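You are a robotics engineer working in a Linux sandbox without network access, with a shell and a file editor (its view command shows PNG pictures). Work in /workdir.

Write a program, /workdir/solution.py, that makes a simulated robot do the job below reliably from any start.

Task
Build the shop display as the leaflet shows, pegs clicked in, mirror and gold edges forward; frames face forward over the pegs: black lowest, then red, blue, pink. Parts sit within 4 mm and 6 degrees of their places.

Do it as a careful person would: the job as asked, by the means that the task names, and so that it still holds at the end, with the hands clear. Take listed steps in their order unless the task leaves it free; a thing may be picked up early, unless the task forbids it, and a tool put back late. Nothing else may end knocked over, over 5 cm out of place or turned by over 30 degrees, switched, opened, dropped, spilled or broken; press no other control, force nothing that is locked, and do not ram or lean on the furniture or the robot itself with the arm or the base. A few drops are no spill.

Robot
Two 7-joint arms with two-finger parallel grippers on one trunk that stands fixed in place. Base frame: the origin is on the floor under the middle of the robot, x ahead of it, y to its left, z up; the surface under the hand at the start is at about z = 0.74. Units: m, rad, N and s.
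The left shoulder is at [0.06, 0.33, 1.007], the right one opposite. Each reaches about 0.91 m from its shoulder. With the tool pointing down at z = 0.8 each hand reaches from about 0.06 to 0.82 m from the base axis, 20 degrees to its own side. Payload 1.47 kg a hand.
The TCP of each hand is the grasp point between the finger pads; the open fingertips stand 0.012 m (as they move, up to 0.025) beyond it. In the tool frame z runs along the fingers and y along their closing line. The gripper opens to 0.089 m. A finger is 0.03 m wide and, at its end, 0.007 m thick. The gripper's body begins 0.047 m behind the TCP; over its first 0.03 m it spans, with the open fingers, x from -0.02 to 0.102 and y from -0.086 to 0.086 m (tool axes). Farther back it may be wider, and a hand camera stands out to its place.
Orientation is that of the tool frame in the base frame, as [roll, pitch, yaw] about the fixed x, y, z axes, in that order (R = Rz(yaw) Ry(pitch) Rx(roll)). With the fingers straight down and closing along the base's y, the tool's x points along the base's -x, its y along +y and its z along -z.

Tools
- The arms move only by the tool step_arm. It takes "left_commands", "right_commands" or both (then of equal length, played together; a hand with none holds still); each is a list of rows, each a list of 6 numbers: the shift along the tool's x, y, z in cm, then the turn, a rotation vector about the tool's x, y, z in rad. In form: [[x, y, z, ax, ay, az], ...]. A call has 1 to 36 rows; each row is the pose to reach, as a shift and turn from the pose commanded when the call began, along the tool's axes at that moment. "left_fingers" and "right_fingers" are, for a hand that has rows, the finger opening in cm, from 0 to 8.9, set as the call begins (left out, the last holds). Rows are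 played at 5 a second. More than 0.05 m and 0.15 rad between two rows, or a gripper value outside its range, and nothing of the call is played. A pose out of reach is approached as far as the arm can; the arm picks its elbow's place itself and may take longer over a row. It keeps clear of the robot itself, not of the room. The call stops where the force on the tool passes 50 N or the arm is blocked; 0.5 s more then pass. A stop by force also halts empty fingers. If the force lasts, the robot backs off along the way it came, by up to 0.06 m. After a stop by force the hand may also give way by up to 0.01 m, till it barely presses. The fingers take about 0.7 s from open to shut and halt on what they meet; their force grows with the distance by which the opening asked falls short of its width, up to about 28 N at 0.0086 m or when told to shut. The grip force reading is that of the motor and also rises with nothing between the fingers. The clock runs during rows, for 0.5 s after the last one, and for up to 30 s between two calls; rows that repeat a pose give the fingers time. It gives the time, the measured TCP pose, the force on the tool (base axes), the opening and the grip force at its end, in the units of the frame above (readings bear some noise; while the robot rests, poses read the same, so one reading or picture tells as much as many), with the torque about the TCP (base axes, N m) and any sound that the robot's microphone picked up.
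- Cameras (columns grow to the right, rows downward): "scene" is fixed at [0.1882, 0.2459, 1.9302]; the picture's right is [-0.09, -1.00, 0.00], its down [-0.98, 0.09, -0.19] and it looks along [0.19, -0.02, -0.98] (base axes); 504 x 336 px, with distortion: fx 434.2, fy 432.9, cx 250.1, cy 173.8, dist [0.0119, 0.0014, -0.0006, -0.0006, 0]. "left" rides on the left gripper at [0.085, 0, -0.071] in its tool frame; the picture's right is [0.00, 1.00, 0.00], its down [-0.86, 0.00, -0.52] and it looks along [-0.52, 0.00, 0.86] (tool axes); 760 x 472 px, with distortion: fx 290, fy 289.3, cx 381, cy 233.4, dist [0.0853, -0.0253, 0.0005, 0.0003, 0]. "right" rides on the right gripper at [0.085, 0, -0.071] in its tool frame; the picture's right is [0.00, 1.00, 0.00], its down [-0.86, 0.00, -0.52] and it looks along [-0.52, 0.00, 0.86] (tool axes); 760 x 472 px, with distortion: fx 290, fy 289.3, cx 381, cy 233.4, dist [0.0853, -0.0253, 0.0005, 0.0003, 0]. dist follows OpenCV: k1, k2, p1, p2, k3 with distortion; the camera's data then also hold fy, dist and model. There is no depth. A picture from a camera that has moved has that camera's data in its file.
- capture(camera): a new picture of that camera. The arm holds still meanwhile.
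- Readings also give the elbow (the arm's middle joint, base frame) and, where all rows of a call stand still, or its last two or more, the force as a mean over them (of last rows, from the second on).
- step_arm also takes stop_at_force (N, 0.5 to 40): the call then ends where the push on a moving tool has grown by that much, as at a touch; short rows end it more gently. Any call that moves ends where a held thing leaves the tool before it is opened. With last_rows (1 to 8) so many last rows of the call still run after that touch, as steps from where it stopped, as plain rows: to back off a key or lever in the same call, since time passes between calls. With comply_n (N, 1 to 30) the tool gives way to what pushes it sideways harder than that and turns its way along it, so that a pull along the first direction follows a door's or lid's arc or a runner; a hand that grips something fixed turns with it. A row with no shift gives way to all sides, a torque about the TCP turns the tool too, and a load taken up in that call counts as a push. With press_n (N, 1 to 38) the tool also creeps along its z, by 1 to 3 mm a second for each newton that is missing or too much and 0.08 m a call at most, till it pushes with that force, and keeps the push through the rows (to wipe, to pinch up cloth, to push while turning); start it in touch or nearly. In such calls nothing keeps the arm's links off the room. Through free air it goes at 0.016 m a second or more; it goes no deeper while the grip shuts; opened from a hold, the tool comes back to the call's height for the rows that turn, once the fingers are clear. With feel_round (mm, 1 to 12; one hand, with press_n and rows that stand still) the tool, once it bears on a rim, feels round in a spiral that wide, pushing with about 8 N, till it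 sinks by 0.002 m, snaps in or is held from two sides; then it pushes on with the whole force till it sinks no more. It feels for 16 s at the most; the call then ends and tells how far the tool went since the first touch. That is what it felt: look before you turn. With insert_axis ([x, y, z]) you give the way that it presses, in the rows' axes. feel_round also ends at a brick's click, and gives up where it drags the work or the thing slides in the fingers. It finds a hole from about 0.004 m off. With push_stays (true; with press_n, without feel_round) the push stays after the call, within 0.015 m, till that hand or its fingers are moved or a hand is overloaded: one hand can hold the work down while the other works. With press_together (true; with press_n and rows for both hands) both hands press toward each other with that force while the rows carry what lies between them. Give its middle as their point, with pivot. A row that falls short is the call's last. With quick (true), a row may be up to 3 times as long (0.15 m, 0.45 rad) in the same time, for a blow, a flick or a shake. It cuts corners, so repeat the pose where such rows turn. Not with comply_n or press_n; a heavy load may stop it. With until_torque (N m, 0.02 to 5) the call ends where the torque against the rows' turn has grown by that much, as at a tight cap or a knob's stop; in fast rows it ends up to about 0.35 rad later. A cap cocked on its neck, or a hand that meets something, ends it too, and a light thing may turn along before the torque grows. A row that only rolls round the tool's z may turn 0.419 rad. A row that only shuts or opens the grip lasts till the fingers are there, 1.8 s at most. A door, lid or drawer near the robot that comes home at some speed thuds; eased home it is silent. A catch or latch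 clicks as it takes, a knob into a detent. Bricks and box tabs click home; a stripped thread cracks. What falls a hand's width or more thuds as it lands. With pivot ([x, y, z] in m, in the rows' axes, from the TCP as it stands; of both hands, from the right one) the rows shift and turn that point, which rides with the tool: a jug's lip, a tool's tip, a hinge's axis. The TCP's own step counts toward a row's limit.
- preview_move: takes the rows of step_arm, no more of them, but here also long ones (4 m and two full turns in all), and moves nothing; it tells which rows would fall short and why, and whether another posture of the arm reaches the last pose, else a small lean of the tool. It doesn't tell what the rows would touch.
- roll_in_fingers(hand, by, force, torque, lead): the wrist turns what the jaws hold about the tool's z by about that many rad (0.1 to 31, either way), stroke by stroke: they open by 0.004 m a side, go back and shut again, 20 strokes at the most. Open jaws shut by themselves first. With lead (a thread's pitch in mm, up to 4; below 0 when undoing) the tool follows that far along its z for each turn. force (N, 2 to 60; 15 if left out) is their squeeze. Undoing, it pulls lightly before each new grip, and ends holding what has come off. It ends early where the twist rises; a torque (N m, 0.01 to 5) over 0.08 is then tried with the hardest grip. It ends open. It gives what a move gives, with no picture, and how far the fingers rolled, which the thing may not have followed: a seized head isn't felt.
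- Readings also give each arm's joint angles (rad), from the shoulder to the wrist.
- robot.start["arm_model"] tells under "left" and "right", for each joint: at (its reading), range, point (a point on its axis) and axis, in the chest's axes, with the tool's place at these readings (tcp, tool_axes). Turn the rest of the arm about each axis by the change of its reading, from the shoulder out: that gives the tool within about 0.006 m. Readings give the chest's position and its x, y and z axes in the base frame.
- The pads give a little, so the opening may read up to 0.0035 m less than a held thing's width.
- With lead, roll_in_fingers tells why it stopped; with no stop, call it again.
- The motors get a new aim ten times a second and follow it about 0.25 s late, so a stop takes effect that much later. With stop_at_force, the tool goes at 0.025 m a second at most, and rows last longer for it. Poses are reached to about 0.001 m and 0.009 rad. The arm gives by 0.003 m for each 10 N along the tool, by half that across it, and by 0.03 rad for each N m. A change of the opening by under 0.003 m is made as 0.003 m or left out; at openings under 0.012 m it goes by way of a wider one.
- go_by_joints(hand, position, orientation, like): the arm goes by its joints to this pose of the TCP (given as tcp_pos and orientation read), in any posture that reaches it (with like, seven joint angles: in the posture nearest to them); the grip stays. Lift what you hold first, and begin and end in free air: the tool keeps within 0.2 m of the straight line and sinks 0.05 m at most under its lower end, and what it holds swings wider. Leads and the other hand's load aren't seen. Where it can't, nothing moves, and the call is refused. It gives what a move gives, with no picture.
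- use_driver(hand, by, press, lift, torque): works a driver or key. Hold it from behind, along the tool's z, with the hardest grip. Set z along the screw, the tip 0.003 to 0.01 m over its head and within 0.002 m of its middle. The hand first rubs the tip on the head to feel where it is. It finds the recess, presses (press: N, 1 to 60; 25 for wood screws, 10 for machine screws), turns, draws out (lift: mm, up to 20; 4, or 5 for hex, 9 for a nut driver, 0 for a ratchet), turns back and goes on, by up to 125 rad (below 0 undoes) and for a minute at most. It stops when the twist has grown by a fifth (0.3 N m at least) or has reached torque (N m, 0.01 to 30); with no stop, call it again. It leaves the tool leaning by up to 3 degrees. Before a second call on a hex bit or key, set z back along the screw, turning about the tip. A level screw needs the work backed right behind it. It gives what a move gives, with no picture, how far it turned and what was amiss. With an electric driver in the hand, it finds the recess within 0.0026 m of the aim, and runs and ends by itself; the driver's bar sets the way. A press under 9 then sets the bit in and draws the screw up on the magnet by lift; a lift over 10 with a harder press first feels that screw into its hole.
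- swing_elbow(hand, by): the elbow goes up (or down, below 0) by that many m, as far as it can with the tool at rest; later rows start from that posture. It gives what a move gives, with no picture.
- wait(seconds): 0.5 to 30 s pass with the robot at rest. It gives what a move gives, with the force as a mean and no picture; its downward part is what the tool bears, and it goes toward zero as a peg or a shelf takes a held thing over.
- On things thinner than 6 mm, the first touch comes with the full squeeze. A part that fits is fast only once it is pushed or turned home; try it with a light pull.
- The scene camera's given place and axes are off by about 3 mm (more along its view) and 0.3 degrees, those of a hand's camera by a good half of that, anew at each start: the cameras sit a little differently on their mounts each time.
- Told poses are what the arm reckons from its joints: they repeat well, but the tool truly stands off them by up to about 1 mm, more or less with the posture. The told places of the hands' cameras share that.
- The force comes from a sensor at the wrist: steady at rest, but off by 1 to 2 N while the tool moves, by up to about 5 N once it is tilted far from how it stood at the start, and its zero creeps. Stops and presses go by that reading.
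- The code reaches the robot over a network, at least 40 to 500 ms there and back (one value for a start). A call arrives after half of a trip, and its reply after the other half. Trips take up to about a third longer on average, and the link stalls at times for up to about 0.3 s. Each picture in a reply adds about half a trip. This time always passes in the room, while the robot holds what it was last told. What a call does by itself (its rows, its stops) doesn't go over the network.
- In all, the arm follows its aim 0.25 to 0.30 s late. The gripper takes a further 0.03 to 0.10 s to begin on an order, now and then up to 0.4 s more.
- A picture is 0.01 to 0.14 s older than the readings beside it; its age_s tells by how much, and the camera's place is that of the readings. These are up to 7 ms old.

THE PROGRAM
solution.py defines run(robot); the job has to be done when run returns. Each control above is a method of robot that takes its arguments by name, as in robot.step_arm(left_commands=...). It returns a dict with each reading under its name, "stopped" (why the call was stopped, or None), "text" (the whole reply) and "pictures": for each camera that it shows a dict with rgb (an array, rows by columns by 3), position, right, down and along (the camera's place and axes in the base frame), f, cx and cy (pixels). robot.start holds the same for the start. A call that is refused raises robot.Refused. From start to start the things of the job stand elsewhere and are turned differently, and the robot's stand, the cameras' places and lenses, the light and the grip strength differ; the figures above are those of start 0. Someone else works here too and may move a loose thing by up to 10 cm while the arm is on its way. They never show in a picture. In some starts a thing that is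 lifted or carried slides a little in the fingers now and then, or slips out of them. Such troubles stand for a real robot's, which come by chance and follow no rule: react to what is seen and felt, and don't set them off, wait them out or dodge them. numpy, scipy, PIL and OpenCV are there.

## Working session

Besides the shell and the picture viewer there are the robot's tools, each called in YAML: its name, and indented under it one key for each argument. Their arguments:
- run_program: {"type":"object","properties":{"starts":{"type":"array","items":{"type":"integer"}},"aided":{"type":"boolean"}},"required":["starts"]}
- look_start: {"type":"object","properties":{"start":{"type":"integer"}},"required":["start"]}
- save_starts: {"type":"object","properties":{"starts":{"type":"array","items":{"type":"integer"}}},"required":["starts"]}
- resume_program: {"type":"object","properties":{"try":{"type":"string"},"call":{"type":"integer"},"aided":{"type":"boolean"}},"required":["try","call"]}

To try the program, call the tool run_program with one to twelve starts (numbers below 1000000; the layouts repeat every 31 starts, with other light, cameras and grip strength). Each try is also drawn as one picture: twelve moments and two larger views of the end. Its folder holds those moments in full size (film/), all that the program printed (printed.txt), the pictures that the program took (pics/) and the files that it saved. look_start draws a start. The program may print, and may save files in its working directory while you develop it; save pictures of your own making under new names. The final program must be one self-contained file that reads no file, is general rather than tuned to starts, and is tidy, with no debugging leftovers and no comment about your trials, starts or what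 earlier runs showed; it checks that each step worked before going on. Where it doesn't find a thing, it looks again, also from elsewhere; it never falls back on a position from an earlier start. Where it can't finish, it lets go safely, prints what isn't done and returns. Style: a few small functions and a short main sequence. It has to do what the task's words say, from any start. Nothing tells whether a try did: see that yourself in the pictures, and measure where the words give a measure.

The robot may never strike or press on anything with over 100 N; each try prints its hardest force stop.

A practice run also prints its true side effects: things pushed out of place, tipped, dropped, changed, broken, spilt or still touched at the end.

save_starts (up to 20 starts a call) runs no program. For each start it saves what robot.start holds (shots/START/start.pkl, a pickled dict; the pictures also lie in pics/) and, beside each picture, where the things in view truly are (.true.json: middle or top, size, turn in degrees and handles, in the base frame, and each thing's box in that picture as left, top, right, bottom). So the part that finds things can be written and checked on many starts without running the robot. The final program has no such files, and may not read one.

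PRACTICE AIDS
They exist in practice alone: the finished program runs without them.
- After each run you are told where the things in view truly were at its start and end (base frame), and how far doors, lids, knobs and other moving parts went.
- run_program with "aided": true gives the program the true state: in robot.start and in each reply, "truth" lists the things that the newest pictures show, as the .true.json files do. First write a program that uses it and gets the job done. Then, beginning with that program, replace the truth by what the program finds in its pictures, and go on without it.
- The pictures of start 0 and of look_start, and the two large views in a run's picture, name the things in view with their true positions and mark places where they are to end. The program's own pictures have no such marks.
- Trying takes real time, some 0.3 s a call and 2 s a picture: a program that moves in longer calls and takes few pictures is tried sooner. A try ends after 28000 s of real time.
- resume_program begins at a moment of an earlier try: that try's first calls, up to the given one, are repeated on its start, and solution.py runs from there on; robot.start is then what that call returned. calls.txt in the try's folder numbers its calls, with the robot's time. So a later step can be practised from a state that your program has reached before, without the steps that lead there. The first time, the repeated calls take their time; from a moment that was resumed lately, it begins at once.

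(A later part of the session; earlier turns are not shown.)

run_program:
  starts: [161,164,168,172,176,178,179,180,185,158,163,171]

```text
start 161: the program ran to its end; ended at 1332 s after 575 calls; force stops 0; side effects: none; picture: runs/035_start161/film.png
truly, at the start (base frame, m): display plinth middle [0.413, 0.2, 0.75], turned -90.0 degrees; stepped side panel middle [0.441, 0.393, 0.819], turned -9.0 degrees; stepped side panel middle [0.433, 0.346, 0.819], turned -9.0 degrees; display shelf middle [0.325, 0.578, 0.754], turned -99.0 degrees; display frame middle [0.427, -0.15, 0.763], turned 81.0 degrees; display shelf middle [0.402, 0.565, 0.754], turned -99.0 degrees; display frame middle [0.215, -0.109, 0.763], turned -96.0 degrees; display shelf middle [0.479, 0.553, 0.754], turned -99.0 degrees; display frame middle [0.517, -0.16, 0.763], turned -81.0 degrees; display shelf middle [0.556, 0.54, 0.754], turned -99.0 degrees; display frame middle [0.278, -0.149, 0.763], turned -109.0 degrees; mirror panel middle [0.469, 0.053, 0.8], turned -4.0 degrees; header sign middle [0.466, 0.017, 0.766], turned -4.0 degrees; name plate middle [0.464, -0.019, 0.763], turned -4.0 degrees; nose peg middle [0.342, -0.249, 0.746], turned 117.0 degrees; nose peg middle [0.24, 0.274, 0.746], turned 63.0 degrees
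truly, at the end (base frame, m): display plinth middle [0.413, 0.2, 0.75], turned -90.0 degrees; stepped side panel middle [0.422, 0.278, 0.823], turned 0.0 degrees; stepped side panel middle [0.422, 0.122, 0.823], turned 0.0 degrees; display shelf middle [0.386, 0.2, 0.812], turned -90.0 degrees; display frame middle [0.378, 0.199, 0.838], turned -90.0 degrees; display shelf middle [0.435, 0.2, 0.84], turned -90.0 degrees; display frame middle [0.427, 0.2, 0.866], turned -90.0 degrees; display shelf middle [0.485, 0.2, 0.868], turned -90.0 degrees; display frame middle [0.478, 0.201, 0.894], turned -90.0 degrees; mirror panel middle [0.522, 0.2, 0.92], turned -90.0 degrees; header sign middle [0.522, 0.2, 0.984], turned 90.0 degrees; nose peg middle [0.474, 0.2, 0.877], turned 117.0 degrees; nose peg middle [0.424, 0.2, 0.849], turned 103.0 degrees; shelf rest middle [0.44, 0.559, 0.746], turned -99.0 degrees
forced drop shelf
the shelf slipped out of the fingers
forced drop mirror
the mirror slipped out of the fingers
the display is built
clock 1332 calls 574 cpu 102

start 164: the program ran to its end; ended at 1147 s after 537 calls; force stops 0; side effects: none; picture: runs/035_start164/film.png
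truly, at the start (base frame, m): display plinth middle [0.502, 0.213, 0.75], turned -90.0 degrees; stepped side panel middle [0.587, 0.424, 0.819], turned 0.0 degrees; stepped side panel middle [0.587, 0.376, 0.819], turned 0.0 degrees; display shelf middle [0.366, 0.57, 0.754], turned -85.0 degrees; display frame middle [0.54, -0.188, 0.763], turned -73.0 degrees; display shelf middle [0.444, 0.577, 0.754], turned -85.0 degrees; display frame middle [0.362, -0.163, 0.763], turned -126.0 degrees; display shelf middle [0.522, 0.583, 0.754], turned -85.0 degrees; display frame middle [0.65, -0.191, 0.763], turned -117.0 degrees; display shelf middle [0.599, 0.59, 0.754], turned -85.0 degrees; display frame middle [0.438, -0.17, 0.763], turned -85.0 degrees; mirror panel middle [0.527, 0.036, 0.8], turned -2.0 degrees; header sign middle [0.75, -0.084, 0.76], turned 55.0 degrees; name plate middle [0.524, -0.036, 0.763], turned -2.0 degrees; nose peg middle [0.308, 0.095, 0.746], turned -95.0 degrees; nose peg middle [0.338, 0.15, 0.746], turned -23.0 degrees
truly, at the end (base frame, m): display plinth middle [0.502, 0.213, 0.75], turned -90.0 degrees; stepped side panel middle [0.512, 0.135, 0.823], turned 0.0 degrees; stepped side panel middle [0.511, 0.291, 0.823], turned 0.0 degrees; display shelf middle [0.425, 0.213, 0.784], turned -90.0 degrees; display frame middle [0.417, 0.214, 0.81], turned -90.0 degrees; display shelf middle [0.475, 0.212, 0.812], turned -90.0 degrees; display frame middle [0.467, 0.213, 0.838], turned -90.0 degrees; display shelf middle [0.525, 0.213, 0.84], turned -90.0 degrees; display frame middle [0.516, 0.215, 0.866], turned -90.0 degrees; display shelf middle [0.575, 0.213, 0.868], turned -90.0 degrees; display frame middle [0.567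, 0.214, 0.894], turned -90.0 degrees; mirror panel middle [0.611, 0.213, 0.92], turned -90.0 degrees; header sign middle [0.611, 0.213, 0.984], turned 90.0 degrees; name plate middle [0.386, 0.212, 0.767], turned -90.0 degrees; nose peg middle [0.514, 0.213, 0.849], turned 139.0 degrees; nose peg middle [0.464, 0.212, 0.821], turned 124.0 degrees
the peg is not where it was
forced drop peg
the peg slipped out of the fingers
the peg is not where it was
the red frame does not sit right
the display is built
clock 1147 calls 537 cpu 94

start 168: the program ran to its end; ended at 1057 s after 494 calls; force stops 0; side effects: none; picture: runs/035_start168/film.png
truly, at the start (base frame, m): display plinth middle [0.662, 0.134, 0.75], turned -89.0 degrees; stepped side panel middle [0.57, 0.355, 0.819], turned -7.0 degrees; stepped side panel middle [0.564, 0.307, 0.819], turned -7.0 degrees; display shelf middle [0.41, 0.558, 0.754], turned -99.0 degrees; display frame middle [0.58, -0.252, 0.763], turned -98.0 degrees; display shelf middle [0.487, 0.545, 0.754], turned -99.0 degrees; display frame middle [0.435, -0.232, 0.763], turned -80.0 degrees; display shelf middle [0.564, 0.533, 0.754], turned -99.0 degrees; display frame middle [0.662, -0.197, 0.763], turned -79.0 degrees; display shelf middle [0.641, 0.521, 0.754], turned -99.0 degrees; display frame middle [0.513, -0.248, 0.763], turned -93.0 degrees; mirror panel middle [0.564, -0.003, 0.8], turned 0.0 degrees; header sign middle [0.564, -0.039, 0.766], turned 0.0 degrees; name plate middle [0.564, -0.075, 0.763], turned 0.0 degrees; nose peg middle [0.692, -0.083, 0.746], turned -76.0 degrees; nose peg middle [0.597, -0.153, 0.746], turned 145.0 degrees
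truly, at the end (base frame, m): display plinth middle [0.594, 0.125, 0.75], turned -91.0 degrees; stepped side panel middle [0.604, 0.203, 0.823], turned -1.0 degrees; stepped side panel middle [0.602, 0.047, 0.823], turned -1.0 degrees; display shelf middle [0.517, 0.126, 0.784], turned -91.0 degrees; display frame middle [0.508, 0.127, 0.81], turned -91.0 degrees; display shelf middle [0.566, 0.125, 0.812], turned -91.0 degrees; display frame middle [0.558, 0.125, 0.838], turned -91.0 degrees; display shelf middle [0.616, 0.125, 0.84], turned -91.0 degrees; display frame middle [0.607, 0.125, 0.866], turned -91.0 degrees; display shelf middle [0.666, 0.124, 0.868], turned -91.0 degrees; display frame middle [0.659, 0.125, 0.894], turned -91.0 degrees; mirror panel middle [0.703, 0.123, 0.92], turned -91.0 degrees; header sign middle [0.703, 0.123, 0.984], turned -91.0 degrees; name plate middle [0.478, 0.126, 0.767], turned -91.0 degrees; nose peg middle [0.605, 0.125, 0.849], turned -34.0 degrees; nose peg middle [0.655, 0.124, 0.877], turned 117.0 degrees
forced drop side panel
the side panel slipped out of the fingers
the peg is not where it was
forced drop header
the header slipped out of the fingers
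the display is built
clock 1057 calls 494 cpu 123

start 172: the program ran to its end; ended at 1131 s after 486 calls; force stops 0; side effects: none; picture: runs/035_start172/film.png
truly, at the start (base frame, m): display plinth middle [0.463, 0.15, 0.75], turned -90.0 degrees; stepped side panel middle [0.508, 0.347, 0.819], turned -1.0 degrees; stepped side panel middle [0.507, 0.299, 0.819], turned -1.0 degrees; display shelf middle [0.408, 0.556, 0.754], turned -108.0 degrees; display frame middle [0.689, -0.204, 0.763], turned 81.0 degrees; display shelf middle [0.482, 0.532, 0.754], turned -108.0 degrees; display frame middle [0.437, -0.248, 0.763], turned -89.0 degrees; display shelf middle [0.557, 0.508, 0.754], turned -108.0 degrees; display frame middle [0.56, -0.235, 0.763], turned -116.0 degrees; display shelf middle [0.631, 0.484, 0.754], turned -108.0 degrees; display frame middle [0.389, -0.192, 0.763], turned -89.0 degrees; mirror panel middle [0.516, 0.012, 0.8], turned 1.0 degrees; header sign middle [0.722, 0.022, 0.76], turned -80.0 degrees; name plate middle [0.518, -0.06, 0.763], turned 1.0 degrees; nose peg middle [0.295, 0.097, 0.746], turned -176.0 degrees; nose peg middle [0.351, -0.139, 0.746], turned 61.0 degrees
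truly, at the end (base frame, m): display plinth middle [0.463, 0.15, 0.75], turned -90.0 degrees; stepped side panel middle [0.473, 0.228, 0.823], turned 0.0 degrees; stepped side panel middle [0.472, 0.072, 0.823], turned 0.0 degrees; display shelf middle [0.386, 0.151, 0.784], turned -90.0 degrees; display frame middle [0.378, 0.151, 0.81], turned -90.0 degrees; display shelf middle [0.436, 0.15, 0.812], turned -90.0 degrees; display frame middle [0.427, 0.152, 0.838], turned -90.0 degrees; display shelf middle [0.486, 0.15, 0.84], turned -90.0 degrees; display frame middle [0.478, 0.15, 0.866], turned -91.0 degrees; display shelf middle [0.535, 0.15, 0.868], turned -90.0 degrees; display frame middle [0.527, 0.151, 0.894], turned -90.0 degrees; mirror panel middle [0.572, 0.15, 0.92], turned -90.0 degrees; header sign middle [0.572, 0.149, 0.984], turned 89.0 degrees; name plate middle [0.348, 0.151, 0.767], turned -91.0 degrees; nose peg middle [0.475, 0.15, 0.849], turned -180.0 degrees; nose peg middle [0.524, 0.15, 0.877], turned 89.0 degrees
forced drop shelf
the shelf slipped out of the fingers
the peg is not where it was
forced drop peg
the peg slipped out of the fingers
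the display is built
clock 1131 calls 486 cpu 86

start 176: the program ran to its end; ended at 1310 s after 623 calls; force stops 0; side effects: none; picture: runs/035_start176/film.png
truly, at the start (base frame, m): display plinth middle [0.463, 0.15, 0.75], turned -90.0 degrees; stepped side panel middle [0.494, 0.338, 0.819], turned -4.0 degrees; stepped side panel middle [0.49, 0.29, 0.819], turned -4.0 degrees; display shelf middle [0.384, 0.47, 0.754], turned -74.0 degrees; display frame middle [0.5, -0.197, 0.763], turned -98.0 degrees; display shelf middle [0.459, 0.491, 0.754], turned -74.0 degrees; display frame middle [0.343, -0.239, 0.763], turned -86.0 degrees; display shelf middle [0.534, 0.513, 0.754], turned -74.0 degrees; display frame middle [0.687, -0.168, 0.763], turned -84.0 degrees; display shelf middle [0.609, 0.534, 0.754], turned -74.0 degrees; display frame middle [0.392, -0.195, 0.763], turned -99.0 degrees; mirror panel middle [0.532, 0.003, 0.8], turned -2.0 degrees; header sign middle [0.531, -0.033, 0.766], turned -2.0 degrees; name plate middle [0.53, -0.069, 0.763], turned -2.0 degrees; nose peg middle [0.64, 0.189, 0.746], turned -109.0 degrees; nose peg middle [0.296, -0.147, 0.746], turned -39.0 degrees
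truly, at the end (base frame, m): display plinth middle [0.463, 0.15, 0.75], turned -90.0 degrees; stepped side panel middle [0.472, 0.228, 0.823], turned 0.0 degrees; stepped side panel middle [0.472, 0.072, 0.823], turned 0.0 degrees; display shelf middle [0.386, 0.15, 0.784], turned -90.0 degrees; display frame middle [0.379, 0.15, 0.81], turned -92.0 degrees; display shelf middle [0.435, 0.15, 0.812], turned -90.0 degrees; display frame middle [0.427, 0.151, 0.838], turned -90.0 degrees; display shelf middle [0.485, 0.15, 0.84], turned -90.0 degrees; display frame middle [0.477, 0.151, 0.866], turned -90.0 degrees; display shelf middle [0.535, 0.15, 0.868], turned -90.0 degrees; display frame middle [0.528, 0.15, 0.894], turned -90.0 degrees; mirror panel middle [0.572, 0.15, 0.92], turned -90.0 degrees; header sign middle [0.572, 0.151, 0.984], turned 90.0 degrees; name plate middle [0.347, 0.15, 0.767], turned -90.0 degrees; nose peg middle [0.474, 0.15, 0.849], turned -36.0 degrees; nose peg middle [0.524, 0.15, 0.877], turned 137.0 degrees
the peg does not go into its place
the peg is not where it was
the peg is not where it was
there is no room round the peg
forced drop header
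the header slipped out of the fingers
forced drop red frame
the red frame slipped out of the fingers
the display is built
clock 1310 calls 623 cpu 120

start 178: the program ran to its end; ended at 1316 s after 577 calls; force stops 0; side effects: none; picture: runs/035_start178/film.png
truly, at the start (base frame, m): display plinth middle [0.612, 0.175, 0.75], turned 89.0 degrees; stepped side panel middle [0.535, 0.413, 0.819], turned 0.0 degrees; stepped side panel middle [0.534, 0.365, 0.819], turned 0.0 degrees; display shelf middle [0.444, 0.577, 0.754], turned -93.0 degrees; display frame middle [0.679, -0.135, 0.763], turned 67.0 degrees; display shelf middle [0.521, 0.573, 0.754], turned -93.0 degrees; display frame middle [0.342, -0.146, 0.763], turned -88.0 degrees; display shelf middle [0.599, 0.568, 0.754], turned -93.0 degrees; display frame middle [0.604, -0.16, 0.763], turned -93.0 degrees; display shelf middle [0.677, 0.564, 0.754], turned -93.0 degrees; display frame middle [0.433, -0.139, 0.763], turned -121.0 degrees; mirror panel middle [0.519, 0.031, 0.8], turned -4.0 degrees; header sign middle [0.517, -0.005, 0.766], turned -4.0 degrees; name plate middle [0.515, -0.041, 0.763], turned -4.0 degrees; nose peg middle [0.381, -0.237, 0.746], turned -89.0 degrees; nose peg middle [0.301, -0.104, 0.746], turned -178.0 degrees
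truly, at the end (base frame, m): display plinth middle [0.611, 0.176, 0.75], turned 88.0 degrees; stepped side panel middle [0.6, 0.098, 0.823], turned 178.0 degrees; stepped side panel middle [0.604, 0.254, 0.823], turned 178.0 degrees; display shelf middle [0.688, 0.174, 0.784], turned 88.0 degrees; display frame middle [0.697, 0.174, 0.81], turned 89.0 degrees; display shelf middle [0.638, 0.176, 0.812], turned 88.0 degrees; display frame middle [0.646, 0.175, 0.838], turned 88.0 degrees; display shelf middle [0.588, 0.177, 0.84], turned 88.0 degrees; display frame middle [0.596, 0.177, 0.866], turned 89.0 degrees; display shelf middle [0.538, 0.178, 0.868], turned 88.0 degrees; display frame middle [0.545, 0.176, 0.894], turned 88.0 degrees; mirror panel middle [0.502, 0.179, 0.92], turned 88.0 degrees; header sign middle [0.502, 0.179, 0.984], turned -91.0 degrees; name plate middle [0.727, 0.173, 0.767], turned 88.0 degrees; nose peg middle [0.699, 0.174, 0.793], turned -121.0 degrees; nose peg middle [0.599, 0.177, 0.849], turned -154.0 degrees
truly, parts that move: left temple turns from 8 (shut) to 90 (open) degrees: 8 at the start, 8 to 8 on the way, 8 at the end; left temple turns from 8 (shut) to 90 (open) degrees: 8 at the start, 8 to 8 on the way, 8 at the end; right temple turns from 0 (shut) to 90 (open) degrees: 0 at the start, 0 to 0.1 on the way, -0 at the end; left temple turns from 8 (shut) to 90 (open) degrees: 8 at the start, 8 to 8 on the way, 8 at the end; left temple turns from 8 (shut) to 90 (open) degrees: 8 at the start, 8 to 8 on the way, 8 at the end; left temple turns from 8 (shut) to 90 (open) degrees: 8 at the start, 8 to 8 on the way, 8 at the end; left temple turns from 8 (shut) to 90 (open) degrees: 8 at the start, 8 to 8 on the way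, 8 at the end
forced drop shelf
the shelf slipped out of the fingers
there is no room round the peg
forced drop pink frame
the pink frame slipped out of the fingers
the pink frame is not where it was
the display is built
clock 1316 calls 577 cpu 96

start 179: the program ran to its end; ended at 1150 s after 530 calls; force stops 0; side effects: none; picture: runs/035_start179/film.png
truly, at the start (base frame, m): display plinth middle [0.481, 0.293, 0.75], turned -81.0 degrees; stepped side panel middle [0.543, 0.511, 0.819], turned -6.0 degrees; stepped side panel middle [0.538, 0.463, 0.819], turned -6.0 degrees; display shelf middle [0.375, 0.662, 0.754], turned -88.0 degrees; display frame middle [0.403, -0.13, 0.763], turned 91.0 degrees; display shelf middle [0.453, 0.665, 0.754], turned -88.0 degrees; display frame middle [0.318, 0.009, 0.763], turned -101.0 degrees; display shelf middle [0.531, 0.667, 0.754], turned -88.0 degrees; display frame middle [0.597, -0.076, 0.763], turned -93.0 degrees; display shelf middle [0.609, 0.67, 0.754], turned -88.0 degrees; display frame middle [0.46, -0.059, 0.763], turned -76.0 degrees; mirror panel middle [0.562, 0.126, 0.8], turned -6.0 degrees; header sign middle [0.725, 0.308, 0.76], turned -72.0 degrees; name plate middle [0.554, 0.054, 0.763], turned -6.0 degrees; nose peg middle [0.408, -0.033, 0.746], turned 12.0 degrees; nose peg middle [0.716, 0.108, 0.746], turned -176.0 degrees
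truly, at the end (base frame, m): display plinth middle [0.481, 0.293, 0.75], turned -81.0 degrees; stepped side panel middle [0.478, 0.372, 0.823], turned 9.0 degrees; stepped side panel middle [0.502, 0.218, 0.823], turned 9.0 degrees; display shelf middle [0.404, 0.281, 0.784], turned -81.0 degrees; display frame middle [0.397, 0.28, 0.81], turned -82.0 degrees; display shelf middle [0.454, 0.289, 0.812], turned -81.0 degrees; display frame middle [0.446, 0.288, 0.838], turned -82.0 degrees; display shelf middle [0.503, 0.296, 0.84], turned -81.0 degrees; display frame middle [0.496, 0.295, 0.866], turned -81.0 degrees; display shelf middle [0.552, 0.304, 0.868], turned -81.0 degrees; display frame middle [0.545, 0.303, 0.894], turned -81.0 degrees; mirror panel middle [0.589, 0.31, 0.92], turned -81.0 degrees; header sign middle [0.589, 0.31, 0.984], turned -81.0 degrees; name plate middle [0.366, 0.276, 0.767], turned -81.0 degrees; nose peg middle [0.393, 0.28, 0.793], turned 7.0 degrees; nose peg middle [0.492, 0.295, 0.849], turned 74.0 degrees
truly, parts that move: right temple turns from 0 (shut) to 90 (open) degrees: 0 at the start, 0 to 0 on the way, 0 at the end; left temple turns from 8 (shut) to 90 (open) degrees: 8 at the start, 8 to 8 on the way, 8 at the end
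forced drop peg
the peg slipped out of the fingers
the peg is not where it was
forced drop peg
the peg slipped out of the fingers
the display is built
clock 1150 calls 530 cpu 91

start 180: the program ran to its end; ended at 1852 s after 694 calls; force stops 0; side effects: none; picture: runs/035_start180/film.png
truly, at the start (base frame, m): display plinth middle [0.563, 0.25, 0.75], turned -90.0 degrees; stepped side panel middle [0.631, 0.453, 0.819], turned 4.0 degrees; stepped side panel middle [0.634, 0.405, 0.819], turned 4.0 degrees; display shelf middle [0.39, 0.61, 0.754], turned -88.0 degrees; display frame middle [0.761, -0.011, 0.763], turned 11.0 degrees; display shelf middle [0.468, 0.612, 0.754], turned -88.0 degrees; display frame middle [0.412, -0.122, 0.763], turned -85.0 degrees; display shelf middle [0.546, 0.615, 0.754], turned -88.0 degrees; display frame middle [0.718, -0.114, 0.763], turned -105.0 degrees; display shelf middle [0.624, 0.617, 0.754], turned -88.0 degrees; display frame middle [0.492, -0.091, 0.763], turned -111.0 degrees; mirror panel middle [0.572, 0.11, 0.8], turned 2.0 degrees; header sign middle [0.78, 0.171, 0.76], turned 141.0 degrees; name plate middle [0.574, 0.038, 0.763], turned 2.0 degrees; nose peg middle [0.398, 0.255, 0.746], turned 23.0 degrees; nose peg middle [0.474, -0.202, 0.746], turned -78.0 degrees
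truly, at the end (base frame, m): display plinth middle [0.563, 0.25, 0.75], turned -90.0 degrees; stepped side panel middle [0.572, 0.172, 0.823], turned 0.0 degrees; stepped side panel middle [0.572, 0.328, 0.823], turned 0.0 degrees; display shelf middle [0.485, 0.249, 0.784], turned -90.0 degrees; display frame middle [0.479, 0.258, 0.803], turned -79.0 degrees; display shelf middle [0.535, 0.25, 0.812], turned -90.0 degrees; display frame middle [0.412, -0.122, 0.763], turned -85.0 degrees; display shelf middle [0.585, 0.249, 0.84], turned 90.0 degrees; display frame middle [0.718, -0.114, 0.763], turned -105.0 degrees; display shelf middle [0.636, 0.25, 0.868], turned -90.0 degrees; display frame middle [0.492, -0.091, 0.763], turned -111.0 degrees; mirror panel middle [0.672, 0.249, 0.92], turned -90.0 degrees; header sign middle [0.672, 0.25, 0.984], turned -90.0 degrees; name plate middle [0.447, 0.25, 0.767], turned -90.0 degrees; nose peg middle [0.474, 0.25, 0.793], turned 30.0 degrees; nose peg middle [0.575, 0.25, 0.849], turned 66.0 degrees
truly, parts that move: left temple turns from 8 (shut) to 90 (open) degrees: 8 at the start, 8 to 8 on the way, 8 at the end; right temple turns from 0 (shut) to 90 (open) degrees: 0 at the start, 0 to 0 on the way, 0 at the end
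forced drop shelf
the shelf slipped out of the fingers
forced drop black frame
the black frame slipped out of the fingers
the black frame is nowhere to be seen
the black frame is nowhere to be seen
the black frame is not where it was
the black frame is not where it was
time limit
clock 1852 calls 694 cpu 295

start 185: the program ran to its end; ended at 1668 s after 720 calls; force stops 0; side effects: none; picture: runs/035_start185/film.png
truly, at the start (base frame, m): display plinth middle [0.5, 0.253, 0.75], turned -92.0 degrees; stepped side panel middle [0.509, 0.457, 0.819], turned -3.0 degrees; stepped side panel middle [0.506, 0.409, 0.819], turned -3.0 degrees; display shelf middle [0.35, 0.652, 0.754], turned -99.0 degrees; display frame middle [0.547, -0.077, 0.763], turned 93.0 degrees; display shelf middle [0.427, 0.64, 0.754], turned -99.0 degrees; display frame middle [0.381, -0.162, 0.763], turned -99.0 degrees; display shelf middle [0.504, 0.628, 0.754], turned -99.0 degrees; display frame middle [0.614, -0.147, 0.763], turned -103.0 degrees; display shelf middle [0.581, 0.616, 0.754], turned -99.0 degrees; display frame middle [0.464, -0.082, 0.763], turned -120.0 degrees; mirror panel middle [0.545, 0.096, 0.8], turned 0.0 degrees; header sign middle [0.325, 0.156, 0.76], turned -82.0 degrees; name plate middle [0.545, 0.024, 0.763], turned 0.0 degrees; nose peg middle [0.38, -0.032, 0.746], turned -161.0 degrees; nose peg middle [0.416, 0.123, 0.746], turned -115.0 degrees
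truly, at the end (base frame, m): display plinth middle [0.5, 0.253, 0.75], turned -92.0 degrees; stepped side panel middle [0.512, 0.331, 0.823], turned -2.0 degrees; stepped side panel middle [0.506, 0.175, 0.823], turned -2.0 degrees; display shelf middle [0.423, 0.256, 0.784], turned -92.0 degrees; display frame middle [0.415, 0.256, 0.81], turned -92.0 degrees; display shelf middle [0.472, 0.254, 0.812], turned -92.0 degrees; display frame middle [0.464, 0.256, 0.838], turned -92.0 degrees; display shelf middle [0.522, 0.253, 0.84], turned -92.0 degrees; display frame middle [0.514, 0.254, 0.866], turned -92.0 degrees; display shelf middle [0.572, 0.251, 0.868], turned -92.0 degrees; display frame middle [0.564, 0.254, 0.894], turned -92.0 degrees; mirror panel middle [0.609, 0.25, 0.92], turned -92.0 degrees; header sign middle [0.609, 0.25, 0.984], turned -92.0 degrees; name plate middle [0.384, 0.257, 0.767], turned 88.0 degrees; nose peg middle [0.412, 0.256, 0.793], turned 179.0 degrees; nose peg middle [0.461, 0.255, 0.821], turned -11.0 degrees
forced drop side panel
the side panel slipped out of the fingers
forced drop shelf
the shelf slipped out of the fingers
there is no room round the peg
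the peg is not where it was
the peg slipped out of the fingers
the blue frame slipped out of the fingers
the blue frame slipped out of the fingers
the pink frame is not where it was
the pink frame slipped out of the fingers
the display is built
clock 1668 calls 720 cpu 167

start 158: the program ran to its end; ended at 1720 s after 734 calls; force stops 0; side effects: wj peg1 on the floor; picture: runs/035_start158/film.png
truly, at the start (base frame, m): display plinth middle [0.71, 0.147, 0.75], turned -92.0 degrees; stepped side panel middle [0.678, 0.336, 0.819], turned -4.0 degrees; stepped side panel middle [0.675, 0.288, 0.819], turned -4.0 degrees; display shelf middle [0.489, 0.512, 0.754], turned -99.0 degrees; display frame middle [0.445, -0.13, 0.763], turned -68.0 degrees; display shelf middle [0.566, 0.501, 0.754], turned -99.0 degrees; display frame middle [0.523, -0.231, 0.763], turned -91.0 degrees; display shelf middle [0.644, 0.489, 0.754], turned -99.0 degrees; display frame middle [0.856, -0.095, 0.763], turned -97.0 degrees; display shelf middle [0.721, 0.477, 0.754], turned -99.0 degrees; display frame middle [0.573, -0.204, 0.763], turned -106.0 degrees; mirror panel middle [0.694, -0.02, 0.8], turned 2.0 degrees; header sign middle [0.651, -0.243, 0.76], turned 76.0 degrees; name plate middle [0.696, -0.092, 0.763], turned 2.0 degrees; nose peg middle [0.892, 0.12, 0.746], turned -93.0 degrees; nose peg middle [0.513, 0.258, 0.746], turned -48.0 degrees
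truly, at the end (base frame, m): display plinth middle [0.603, 0.129, 0.75], turned -90.0 degrees; stepped side panel middle [0.612, 0.207, 0.823], turned 0.0 degrees; stepped side panel middle [0.612, 0.05, 0.823], turned 0.0 degrees; display shelf middle [0.526, 0.128, 0.784], turned -90.0 degrees; display frame middle [0.517, 0.128, 0.81], turned -90.0 degrees; display shelf middle [0.575, 0.129, 0.812], turned -90.0 degrees; display frame middle [0.567, 0.129, 0.838], turned -90.0 degrees; display shelf middle [0.625, 0.128, 0.84], turned -90.0 degrees; display frame middle [0.618, 0.129, 0.866], turned -90.0 degrees; display shelf middle [0.675, 0.128, 0.868], turned -90.0 degrees; display frame middle [0.667, 0.129, 0.894], turned -90.0 degrees; mirror panel middle [0.712, 0.129, 0.92], turned -90.0 degrees; header sign middle [0.712, 0.128, 0.984], turned 90.0 degrees; name plate middle [0.487, 0.128, 0.767], turned -90.0 degrees; nose peg middle [0.515, 0.128, 0.793], turned -116.0 degrees; nose peg middle [0.021, -0.539, 0.007], turned 7.0 degrees
truly, parts that move: left temple turns from 8 (shut) to 90 (open) degrees: 8 at the start, 8 to 8 on the way, 8 at the end
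the peg is not where it was
forced drop peg
the peg slipped out of the fingers
the hands can not get at the peg
the peg is nowhere to be seen
forced drop peg
the peg slipped out of the fingers
the hands can not get at the peg
the hands can not get at the peg
the hands can not get at the peg
the hands can not get at the peg
the hands can not get at the peg
the hands can not get at the peg
the hands can not get at the peg
the hands can not get at the peg
GAVE UP peg
not done: peg
clock 1720 calls 734 cpu 281

start 163: the program ran to its end; ended at 1403 s after 538 calls; force stops 0; side effects: none; picture: runs/035_start163/film.png
truly, at the start (base frame, m): display plinth middle [0.637, 0.11, 0.75], turned -92.0 degrees; stepped side panel middle [0.629, 0.315, 0.819], turned 1.0 degrees; stepped side panel middle [0.63, 0.267, 0.819], turned 1.0 degrees; display shelf middle [0.519, 0.459, 0.754], turned -75.0 degrees; display frame middle [0.502, -0.34, 0.763], turned 91.0 degrees; display shelf middle [0.594, 0.479, 0.754], turned -75.0 degrees; display frame middle [0.438, -0.27, 0.763], turned -76.0 degrees; display shelf middle [0.67, 0.498, 0.754], turned -75.0 degrees; display frame middle [0.646, -0.253, 0.763], turned -87.0 degrees; display shelf middle [0.745, 0.518, 0.754], turned -75.0 degrees; display frame middle [0.549, -0.239, 0.763], turned -86.0 degrees; mirror panel middle [0.636, -0.054, 0.8], turned 4.0 degrees; header sign middle [0.857, -0.101, 0.76], turned 113.0 degrees; name plate middle [0.64, -0.126, 0.763], turned 4.0 degrees; nose peg middle [0.408, 0.135, 0.746], turned -75.0 degrees; nose peg middle [0.601, -0.253, 0.746], turned -171.0 degrees
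truly, at the end (base frame, m): display plinth middle [0.613, 0.11, 0.75], turned -92.0 degrees; stepped side panel middle [0.619, 0.032, 0.823], turned -2.0 degrees; stepped side panel middle [0.625, 0.188, 0.823], turned -2.0 degrees; display shelf middle [0.535, 0.113, 0.784], turned -92.0 degrees; display frame middle [0.528, 0.114, 0.81], turned -92.0 degrees; display shelf middle [0.585, 0.111, 0.812], turned -92.0 degrees; display frame middle [0.578, 0.112, 0.838], turned -92.0 degrees; display shelf middle [0.635, 0.11, 0.84], turned -92.0 degrees; display frame middle [0.627, 0.109, 0.866], turned -92.0 degrees; display shelf middle [0.685, 0.108, 0.868], turned -92.0 degrees; display frame middle [0.677, 0.109, 0.894], turned -92.0 degrees; mirror panel middle [0.722, 0.107, 0.92], turned -92.0 degrees; header sign middle [0.722, 0.106, 0.984], turned 88.0 degrees; name plate middle [0.497, 0.115, 0.767], turned -92.0 degrees; nose peg middle [0.524, 0.114, 0.793], turned 25.0 degrees; nose peg middle [0.624, 0.11, 0.849], turned 27.0 degrees
the peg is not where it was
forced drop mirror
the mirror slipped out of the fingers
the red frame slipped out of the fingers
the display is built
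clock 1403 calls 538 cpu 156

start 171: the program ran to its end; ended at 1594 s after 601 calls; force stops 0; side effects: ball was pushed out of place; picture: runs/035_start171/film.png
truly, at the start (base frame, m): display plinth middle [0.724, 0.166, 0.75], turned -92.0 degrees; stepped side panel middle [0.664, 0.353, 0.819], turned -1.0 degrees; stepped side panel middle [0.664, 0.305, 0.819], turned -1.0 degrees; display shelf middle [0.603, 0.489, 0.754], turned -64.0 degrees; display frame middle [0.63, -0.118, 0.763], turned 0.0 degrees; display shelf middle [0.673, 0.524, 0.754], turned -64.0 degrees; display frame middle [0.518, -0.18, 0.763], turned -97.0 degrees; display shelf middle [0.743, 0.558, 0.754], turned -64.0 degrees; display frame middle [0.816, -0.203, 0.763], turned -62.0 degrees; display shelf middle [0.813, 0.593, 0.754], turned -64.0 degrees; display frame middle [0.674, -0.217, 0.763], turned -91.0 degrees; mirror panel middle [0.699, 0.013, 0.8], turned 0.0 degrees; header sign middle [0.699, -0.023, 0.766], turned 0.0 degrees; name plate middle [0.699, -0.059, 0.763], turned 0.0 degrees; nose peg middle [0.56, -0.211, 0.746], turned 1.0 degrees; nose peg middle [0.451, -0.164, 0.746], turned -37.0 degrees
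truly, at the end (base frame, m): display plinth middle [0.664, 0.154, 0.75], turned -99.0 degrees; stepped side panel middle [0.685, 0.23, 0.823], turned -9.0 degrees; stepped side panel middle [0.661, 0.075, 0.823], turned -9.0 degrees; display shelf middle [0.588, 0.166, 0.784], turned -99.0 degrees; display frame middle [0.581, 0.168, 0.81], turned -99.0 degrees; display shelf middle [0.637, 0.158, 0.812], turned -99.0 degrees; display frame middle [0.629, 0.16, 0.838], turned -99.0 degrees; display shelf middle [0.686, 0.15, 0.84], turned -99.0 degrees; display frame middle [0.678, 0.151, 0.866], turned -99.0 degrees; display shelf middle [0.736, 0.143, 0.868], turned -99.0 degrees; display frame middle [0.728, 0.144, 0.894], turned -99.0 degrees; mirror panel middle [0.772, 0.137, 0.92], turned -99.0 degrees; header sign middle [0.772, 0.137, 0.984], turned 81.0 degrees; name plate middle [0.55, 0.171, 0.767], turned 81.0 degrees; nose peg middle [0.626, 0.16, 0.821], turned -43.0 degrees; nose peg middle [0.577, 0.168, 0.793], turned 22.0 degrees
truly, parts that move: left temple turns from 8 (shut) to 90 (open) degrees: 8 at the start, 8 to 8 on the way, 8 at the end; right temple turns from 0 (shut) to 90 (open) degrees: -0 at the start, -0 to 0.8 on the way, 0.8 at the end
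forced drop peg
the peg slipped out of the fingers
the fingers missed the peg
the red frame is not where it was
the right hand found no way
the display is built
clock 1594 calls 601 cpu 146
```

```bash
cd /workdir; for r in 180 158 171; do echo == $r; grep -nE "TROUBLE|GAVE|dislodge|drag|draw|seek|FORCED|take_past|lift_out" runs/035_start$r/log.txt | cut -c1-150 | head -48; done
```

```text
== 180
595:   195 #94     FORCED DROP (610 428 1060) yaw -87.7 tilt 20.2
599:   201 #97     TROUBLE the shelf slipped out of the fingers
601:   201 #97  seek shelf@(609 428 754)
869:   339 #157     TROUBLE the left hand found no way
1547:   849 #370    FORCED DROP (579 230 1025) yaw -73.8 tilt 16.1
1551:   853 #373    TROUBLE the black frame slipped out of the fingers
1553:   853 #373 seek black frame@(587 226 776)
1889:  1118 #454  TROUBLE the black frame is nowhere to be seen
1892:  1118 #454 seek black frame@(587 226 776)
2211:  1363 #533  TROUBLE the black frame is nowhere to be seen
2214:  1363 #533 seek black frame@(587 226 776)
2390:  1490 #573   TROUBLE the black frame is not where it was
2392:  1490 #573 seek black frame@(568 109 767)
2743:  1759 #662   TROUBLE the black frame is not where it was
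2745:  1759 #662 seek black frame@(584 98 760)
== 158
258:   106 #34      TROUBLE the peg is not where it was
479:   238 #85   draw_display 
480:   238 #85    draw plinth@(710 146 750) (592 126 740) yaw -88.4 tilt 0.0
962:   466 #207    FORCED DROP (562 11 904) yaw 23.1 tilt 63.2
966:   469 #210    TROUBLE the peg slipped out of the fingers
968:   469 #210 seek peg@(566 3 748)
1039:   513 #222  dislodge peg@(619 33 749)
1042:   513 #222   lift_out peg@(619 33 749)
1044:   513 #222   drag peg@(619 33 749)
1046:   513 #222   TROUBLE the hands can not get at the peg
1048:   513 #222 seek peg@(619 33 749)
1170:   600 #254   TROUBLE no place to look from
1279:   659 #281   TROUBLE no place to look from
1280:   659 #281  TROUBLE the peg is nowhere to be seen
1400:   766 #325    FORCED DROP (598 -48 902) yaw -166.5 tilt 67.7
1404:   769 #328    TROUBLE the peg slipped out of the fingers
1406:   769 #328 seek peg@(596 -39 748)
1448:   792 #336  dislodge peg@(611 -68 762)
1451:   792 #336   lift_out peg@(611 -68 762)
1489:   819 #349 seek peg@(619 33 749)
1530:   844 #358 seek peg@(753 -178 746)
1572:   865 #366  dislodge peg@(618 36 746)
1575:   865 #366   lift_out peg@(618 36 746)
1577:   865 #366   drag peg@(618 36 746)
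1579:   865 #366   TROUBLE the hands can not get at the peg
1581:   865 #366 seek peg@(618 36 746)
1717:   965 #408  dislodge peg@(679 34 746)
1720:   965 #408   lift_out peg@(679 34 746)
1722:   965 #408   drag peg@(679 34 746)
1724:   965 #408   TROUBLE the hands can not get at the peg
1726:   965 #408 seek peg@(679 34 746)
1832:  1033 #438  dislodge peg@(626 35 749)
1835:  1033 #438   lift_out peg@(626 35 749)
1837:  1033 #438   drag peg@(626 35 749)
1839:  1033 #438   TROUBLE the hands can not get at the peg
1841:  1033 #438 seek peg@(626 35 749)
1968:  1107 #469  dislodge peg@(608 36 748)
1971:  1107 #469   lift_out peg@(608 36 748)
1973:  1107 #469   drag peg@(608 36 748)
1975:  1107 #469   TROUBLE the hands can not get at the peg
1977:  1107 #469 seek peg@(608 36 748)
2120:  1190 #504  dislodge peg@(618 35 746)
2123:  1190 #504   lift_out peg@(618 35 746)
2125:  1190 #504   drag peg@(618 35 746)
2127:  1190 #504   TROUBLE the hands can not get at the peg
2129:  1190 #504 seek peg@(618 35 746)
2227:  1258 #532  dislodge peg@(962 583 890)
2230:  1258 #532   lift_out peg@(962 583 890)
== 171
392:   146 #53   draw_display 
393:   146 #53    draw dish@(534 239 747) (505 243 740) yaw -101.6 tilt 0.0
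423:   181 #63   draw_display 
424:   181 #63    draw plinth@(724 166 749) (658 153 740) yaw -97.9 tilt 0.0
719:   322 #127  dislodge shelf@(812 592 754)
722:   322 #127   drag shelf@(812 592 754)
734:   349 #134 seek shelf@(715 544 754)
983:   554 #209    FORCED DROP (591 27 875) yaw -65.9 tilt 90.1
987:   558 #212    TROUBLE the peg slipped out of the fingers
989:   558 #212 seek peg@(582 22 746)
1132:   675 #253    TROUBLE the fingers missed the peg
1136:   678 #255 seek peg@(558 -164 746)
1885:  1236 #475   TROUBLE the red frame is not where it was
1887:  1236 #475 seek red frame@(525 -181 763)
2120:  1412 #538    TROUBLE the right hand found no way
2122:  1412 #538    TROUBLE the right hand found no way
2127:  1421 #539    TROUBLE the right hand found no way
```

```bash
cd /workdir; python dev/lg.py 035_180 94 160 3 | cut -c1-200 | head -120
```

```text
94    step l n=10  -> (604.5 427.7 1074.9) F(0.1 -0.4 -0.3) w48.0 
94    FORCED DROP (610 428 1060) yaw -87.7 tilt 20.2
95    step l n=2 fingers=6.8 -> (604.5 427.6 1074.8) F(0.1 -0.3 0.1) w68.4
96    wait r n=0 seconds=1 -> (299.8 -619.8 1119.9) F(0.6 0 0.0) w88.9
97    step l n=2 fingers=3.0 -> (604.2 426.8 1074.7) F(0.1 -0.5 0.0) w30.4
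97    TROUBLE the shelf slipped out of the fingers
97 empty_hands
97 seek shelf@(609 428 754)
97  look_at 0.312
97   park right
97   move left (544 392 968) yaw 25.0 tilt 150.9 step l n=15  -> (544.8 391.5 967.8) F(0 -0.5 0.6) w29.9 
99  look_at 0.312
99   park right
99   move left (585 555 936) yaw 46.8 tilt 148.1 step l n=12  -> (586.1 554.5 936.1) F(0.1 -0.4 0.0) w29.9 
101  search_round shelf@(609 428 754) 0.16
101   fit share 0.13 of 140 moved (7.9 1.2 -0.4) (0 0 0.0)
101   find share 0.39 of 191
101   0.39 of 215 moved (38.0 3.1 -10.2) (-3.6 19.7 -1.7)
101   0.39 of 215 moved (38.0 3.0 -10.3) (-3.6 19.5 -1.7)
101   find share 0.61 of 215
101   find share 0.61 of 215
101   find share 0.61 of 215
101   find share 0.61 of 215
101   find share 0.61 of 215
101   find share 0.61 of 215
101   find share 0.61 of 215
101   find share 0.61 of 215 =  0.61 (650 431 763) yaw -88.1 tilt 179.0
101  look_at 0.243
101   park right
101   move left (615 383 899) yaw 37.2 tilt 152.3 step l n=15  -> (615.7 383.8 898.9) F(0 -0.9 0.5) w29.9 
103  look_at 0.243
103   park right
103   move left (617 483 899) yaw 49.9 tilt 154.5 step l n=11  -> (618.3 484.1 898.6) F(0.5 -0.4 -0.1) w30.4 
105  measure shelf@(609 428 754) (650 431 763) yaw -88.1 tilt 179.0
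105   0.60 of 196 moved (0.2 0 -0.2) (0 0.5 -0.1)
105   0.59 of 196 moved (0 -0.1 0.0) (0 0 -0.1)
105   0.58 of 196 moved (0 -0.1 0.1) (0 0 -0.1)
105   0.58 of 196 moved (0 -0.2 0.1) (0 0 0) =  0.58 (650 431 757) yaw 91.8 tilt 0.0
105 bring seat shelf (0 23 98)
105  best_plan shelf@(650 431 760) = plan 5.8 left grasp at(0 0 2) z(0.00 0.00 -1.00) x(1.00 0.00 0.00) w48
105  take_hold shelf@(650 431 760) left grasp at(0 0 2) z(0.00 0.00 -1.00) x(1.00 0.00 0.00) w48
105   park right
105   move left (650 431 831) yaw 91.8 tilt 180 0.06 step l n=12  -> (650.7 431.1 830.5) F(-0.4 -0.1 0.2) w29.9  step l n=2 fingers=6.0 -> (650.8 431.1 830.4) F(-0.2 -0.1 0.1) w60.1
108   track shelf@(650 431 760) 0.62 of 92 moved (0.4 -0.4 0.2) (0 0 0.1) =  (650 431 757) yaw 91.9 tilt 0.1
109   step l n=11 saf=6 -> (650.4 430.8 780.6) F(-0.2 -0.2 0.1) w60.1
110   track shelf@(650 431 760) 0.58 of 92 moved (-0.3 0 0.2) (-0.1 0 -0.1) =  (650 431 758) yaw 91.8 tilt 0.1
110   close_on left shelf@(650 431 760) step l n=2 fingers=0 -> (650.6 430.7 781.5) F(-0.7 -0.5 -0.1) w48.0 step l n=6  -> (650.2 431.1 821.6) F(-0.2 -0.3 -0.7) w48.0
112  insert left seat shelf (0 23 98) 
112   park right
112   move left (582 249 893) yaw -90.1 tilt 180.0 step l n=34  -> (582.6 249.5 892.2) F(-0.2 0 -0.4) w48.0 
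113   track_held left
114    fit share 0.63 of 88 moved (-0.4 0.1 0.6) (0.1 0 0.0)
114    fit share 0.68 of 87 moved (-0.2 0 1.1) (0.7 0 0.1) =  (582 249 869) yaw -90.1 tilt 0.3
114    track plinth@(563 249 750) 0.004
114    fit share 0.54 of 50 moved (0.1 0.1 0) (0 0 0) = (586 250 838) yaw -90.1 tilt 0.0
114   misfit 9.91 (0.8 -3.1 31.5) (-0.1 0.3 0.0)
115   step l n=6 saf=5 -> (584.4 250 871.3) F(-0.2 -0.4 -0.4) w48.0
115   track_held left 0
116    fit share 0.67 of 88 moved (0 0 0.0) (0 0 0)
116    fit share 0.67 of 88 moved (0 0 0) (0.1 0 0) =  (584 250 848) yaw -90.1 tilt 0.3
116    track plinth@(563 250 750) 0.004
116    fit share 0.53 of 43 moved (0.1 0.1 0.0) (0 0 0) = (585 250 838) yaw -90.1 tilt 0.0
116   misfit 3.32 (0.2 -1.3 10.6) (0 0.3 0.0)
116   work_in left shelf (586 250 861) yaw -90.2 tilt 179.3 0.0018
117    step l n=12 saf=3.5 -> (585.5 250.8 861.0) F(-0.2 -0.4 0.7) M(05 02 0.02) w48.0 STOP12 touch = 1
117   track_held left 0
118    fit share 0.70 of 90 moved (0 0 0.0) (0 -0.1 0.0)
118    fit share 0.70 of 90 moved (0 -0.1 -0.1) (0.2 -0.2 0.0) =  (585 250 838) yaw -90 tilt 0.3
118    track plinth@(562 250 750) 0.004
118    fit share 0.53 of 40 moved (0.1 0.1 0.0) (0 0 0) = (586 250 838) yaw -90.1 tilt 0.0
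118   misfit 0.21 (-0.2 -0.4 0.4) (0.2 -0.2 0.1)
118   let_go left step l n=2 fingers=5.5 -> (585.6 250.7 861.0) F(-0.1 -0.2 -0.1) w54.3 step l n=5  -> (585.4 250.9 910.8) F(0.1 0 -0.3) w54.3 = (586 250 838) yaw -90.1 tilt 0.0
121  confirm seat shelf (0 23 98) shelf@(585 250 841)
121   sits_right seat shelf (0 23 98) shelf@(585 250 841)
121    0.77 of 80 moved (-0.2 -0.1 0.1) (0 -0.4 -0.1)
121    misfit 0.34 (0 -0.6 0.6) (0.6 -0.3 0.0) = 1 (585 250 838) yaw -90 tilt 0.7
121 bring seat shelf (0 73 126)
121  best_plan shelf@(623 617 754) = plan 0 left grasp at(0 0 2) z(0.00 0.00 -1.00) x(-1.00 0.00 00) w48
121  take_hold shelf@(623 617 754) left grasp at(0 0 2) z(0.00 0.00 -1.00) x(-1.00 0.00 00) w48
121   park right
121   move left (623 617 818) yaw 91.8 tilt 180 0.062 step l n=31  -> (623.6 616.4 817.6) F(-0.1 0.1 -0.4) w54.3  step l n=2 fingers=6.2 -> (623.6 616.3 817.5) F(-0.3 -0.3 0.0) w61.6
124   track shelf@(623 617 754) 0.81 of 92 moved (0.6 0 -0.1) (0 0 0) =  (624 617 752) yaw -88.2 tilt 0.0
125   step l n=11 saf=6 -> (623.7 616.9 767.2) F(-0.4 0.1 0.5) w61.6
126   track shelf@(624 617 754) 0.79 of 92 moved (-0.1 -0.2 -0.4) (0.1 0 0.1) =  (624 616 751) yaw -88.2 tilt 0.1
126   close_on left shelf@(624 616 754) step l n=2 fingers=0 -> (623.8 617.0 767.7) F(-0.1 0.2 0.5) w47.5 step l n=6  -> (623.6 616.8 807.7) F(-0.2 -0.4 -0.4) w47.5
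128  insert left seat shelf (0 73 126) 
128   park right
128   move left (632 251 913) yaw 89.9 tilt 180.0 step l n=15  -> (631.2 250.4 912.6) F(0.2 -0.3 -0.4) w47.5 
129   track_held left
130    fit share 0.75 of 89 moved (-0.2 0.1 -0.1) (0.2 0 -0.1)
130    fit share 0.77 of 89 moved (-0.2 0.1 0.2) (0.4 0.1 0) =  (631 250 896) yaw -90.2 tilt 0.1
130    track plinth@(563 250 750) 0.004
130    fit share 0.42 of 43 moved (0.2 -0.2 -0.1) (0 0 0.1) = (635 249 866) yaw -90.1 tilt 0.0
130   misfit 9.64 (-0.8 -4.2 30.5) (-0.1 -0.1 0)
131   step l n=6 saf=5 -> (635.5 249.9 892.4) F(-0.4 -0.2 -0.5) w47.5
131   track_held left 0
132    fit share 0.77 of 89 moved (-0.1 0 0.1) (0.1 0 0.0)
132    fit share 0.77 of 89 moved (0 0.1 0.4) (0.3 0 0.0) =  (635 249 876) yaw -90 tilt 0.1
132    track plinth@(562 250 750) 0.004
132    fit share 0.32 of 37 moved (0.3 0 0) (0 0 0.0) = (635 249 866) yaw -90.1 tilt 0.0
132   misfit 3.16 (-0.1 -0.1 10.1) (0 0.1 0.1)
132   work_in left shelf (636 250 882) yaw 89.9 tilt 179.7 0.0018
133    step l n=12 saf=3.5 -> (635.3 249.6 881.7) F(-0.8 -0.4 2.0) w47.5 = 1
133   track_held left 0
134    fit share 0.73 of 78 moved (-0.1 -0.1 0.1) (0.1 0 -0.1)
134    fit share 0.74 of 78 moved (-0.1 -0.1 0.2) (0.1 0 -0.1) =  (635 249 866) yaw -90.2 tilt 0.1
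134    track plinth@(562 250 750) 0.004
134    fit share 0.26 of 45 moved (0.1 -0.2 -0.1) (0 0 0) = (635 250 866) yaw -90.2 tilt 0.0
134   misfit 0.18 (0.5 0 -0.3) (0.1 0.1 0)
134   let_go left step l n=2 fingers=5.4 -> (635.2 249.5 880.8) F(-0.3 -0.3 0.0) w54.3 step l n=5  -> (634.9 249.9 930.8) F(-0.3 -0.2 0.1) w54.3 = (635 250 866) yaw -90.2 tilt 0.0
137  confirm seat shelf (0 73 126) shelf@(635 249 868)
137   sits_right seat shelf (0 73 126) shelf@(635 249 868)
137    0.81 of 86 moved (-0.3 0 0.7) (0.2 -0.1 0.2)
137    misfit 0.26 (0.2 -0.7 0.4) (0.2 0.3 -0.1) = 1 (635 249 866) yaw -90 tilt 0.3
137 bring seat peg (0 -88 42)
137  best_plan peg@(371 -143 746) = plan 16.4 left grasp at(0 0 11) z(0.00 -0.91 -0.42) x(0.00 0.42 -0.91) w13 spot (553 -150 746) yaw -83.3 tilt 90 cpu 1.2
137  take_hold peg@(371 -143 746) left grasp at(0 0 11) z(0.00 -0.91 -0.42) x(0.00 0.42 -0.91) w13
137   park right
137   move left (371 -145 820) yaw 74.6 tilt 155.0 0.029 step l n=18 fingers=2.9 -> (370.8 -145.8 819.4) F(-0.3 -0.7 0.4) w29.3 
139   track peg@(371 -143 746) 0.75 of 155 moved (-0.4 -0.5 0) (0.1 0 5.6) =  (373 -134 746) yaw -9.8 tilt 90.1
```

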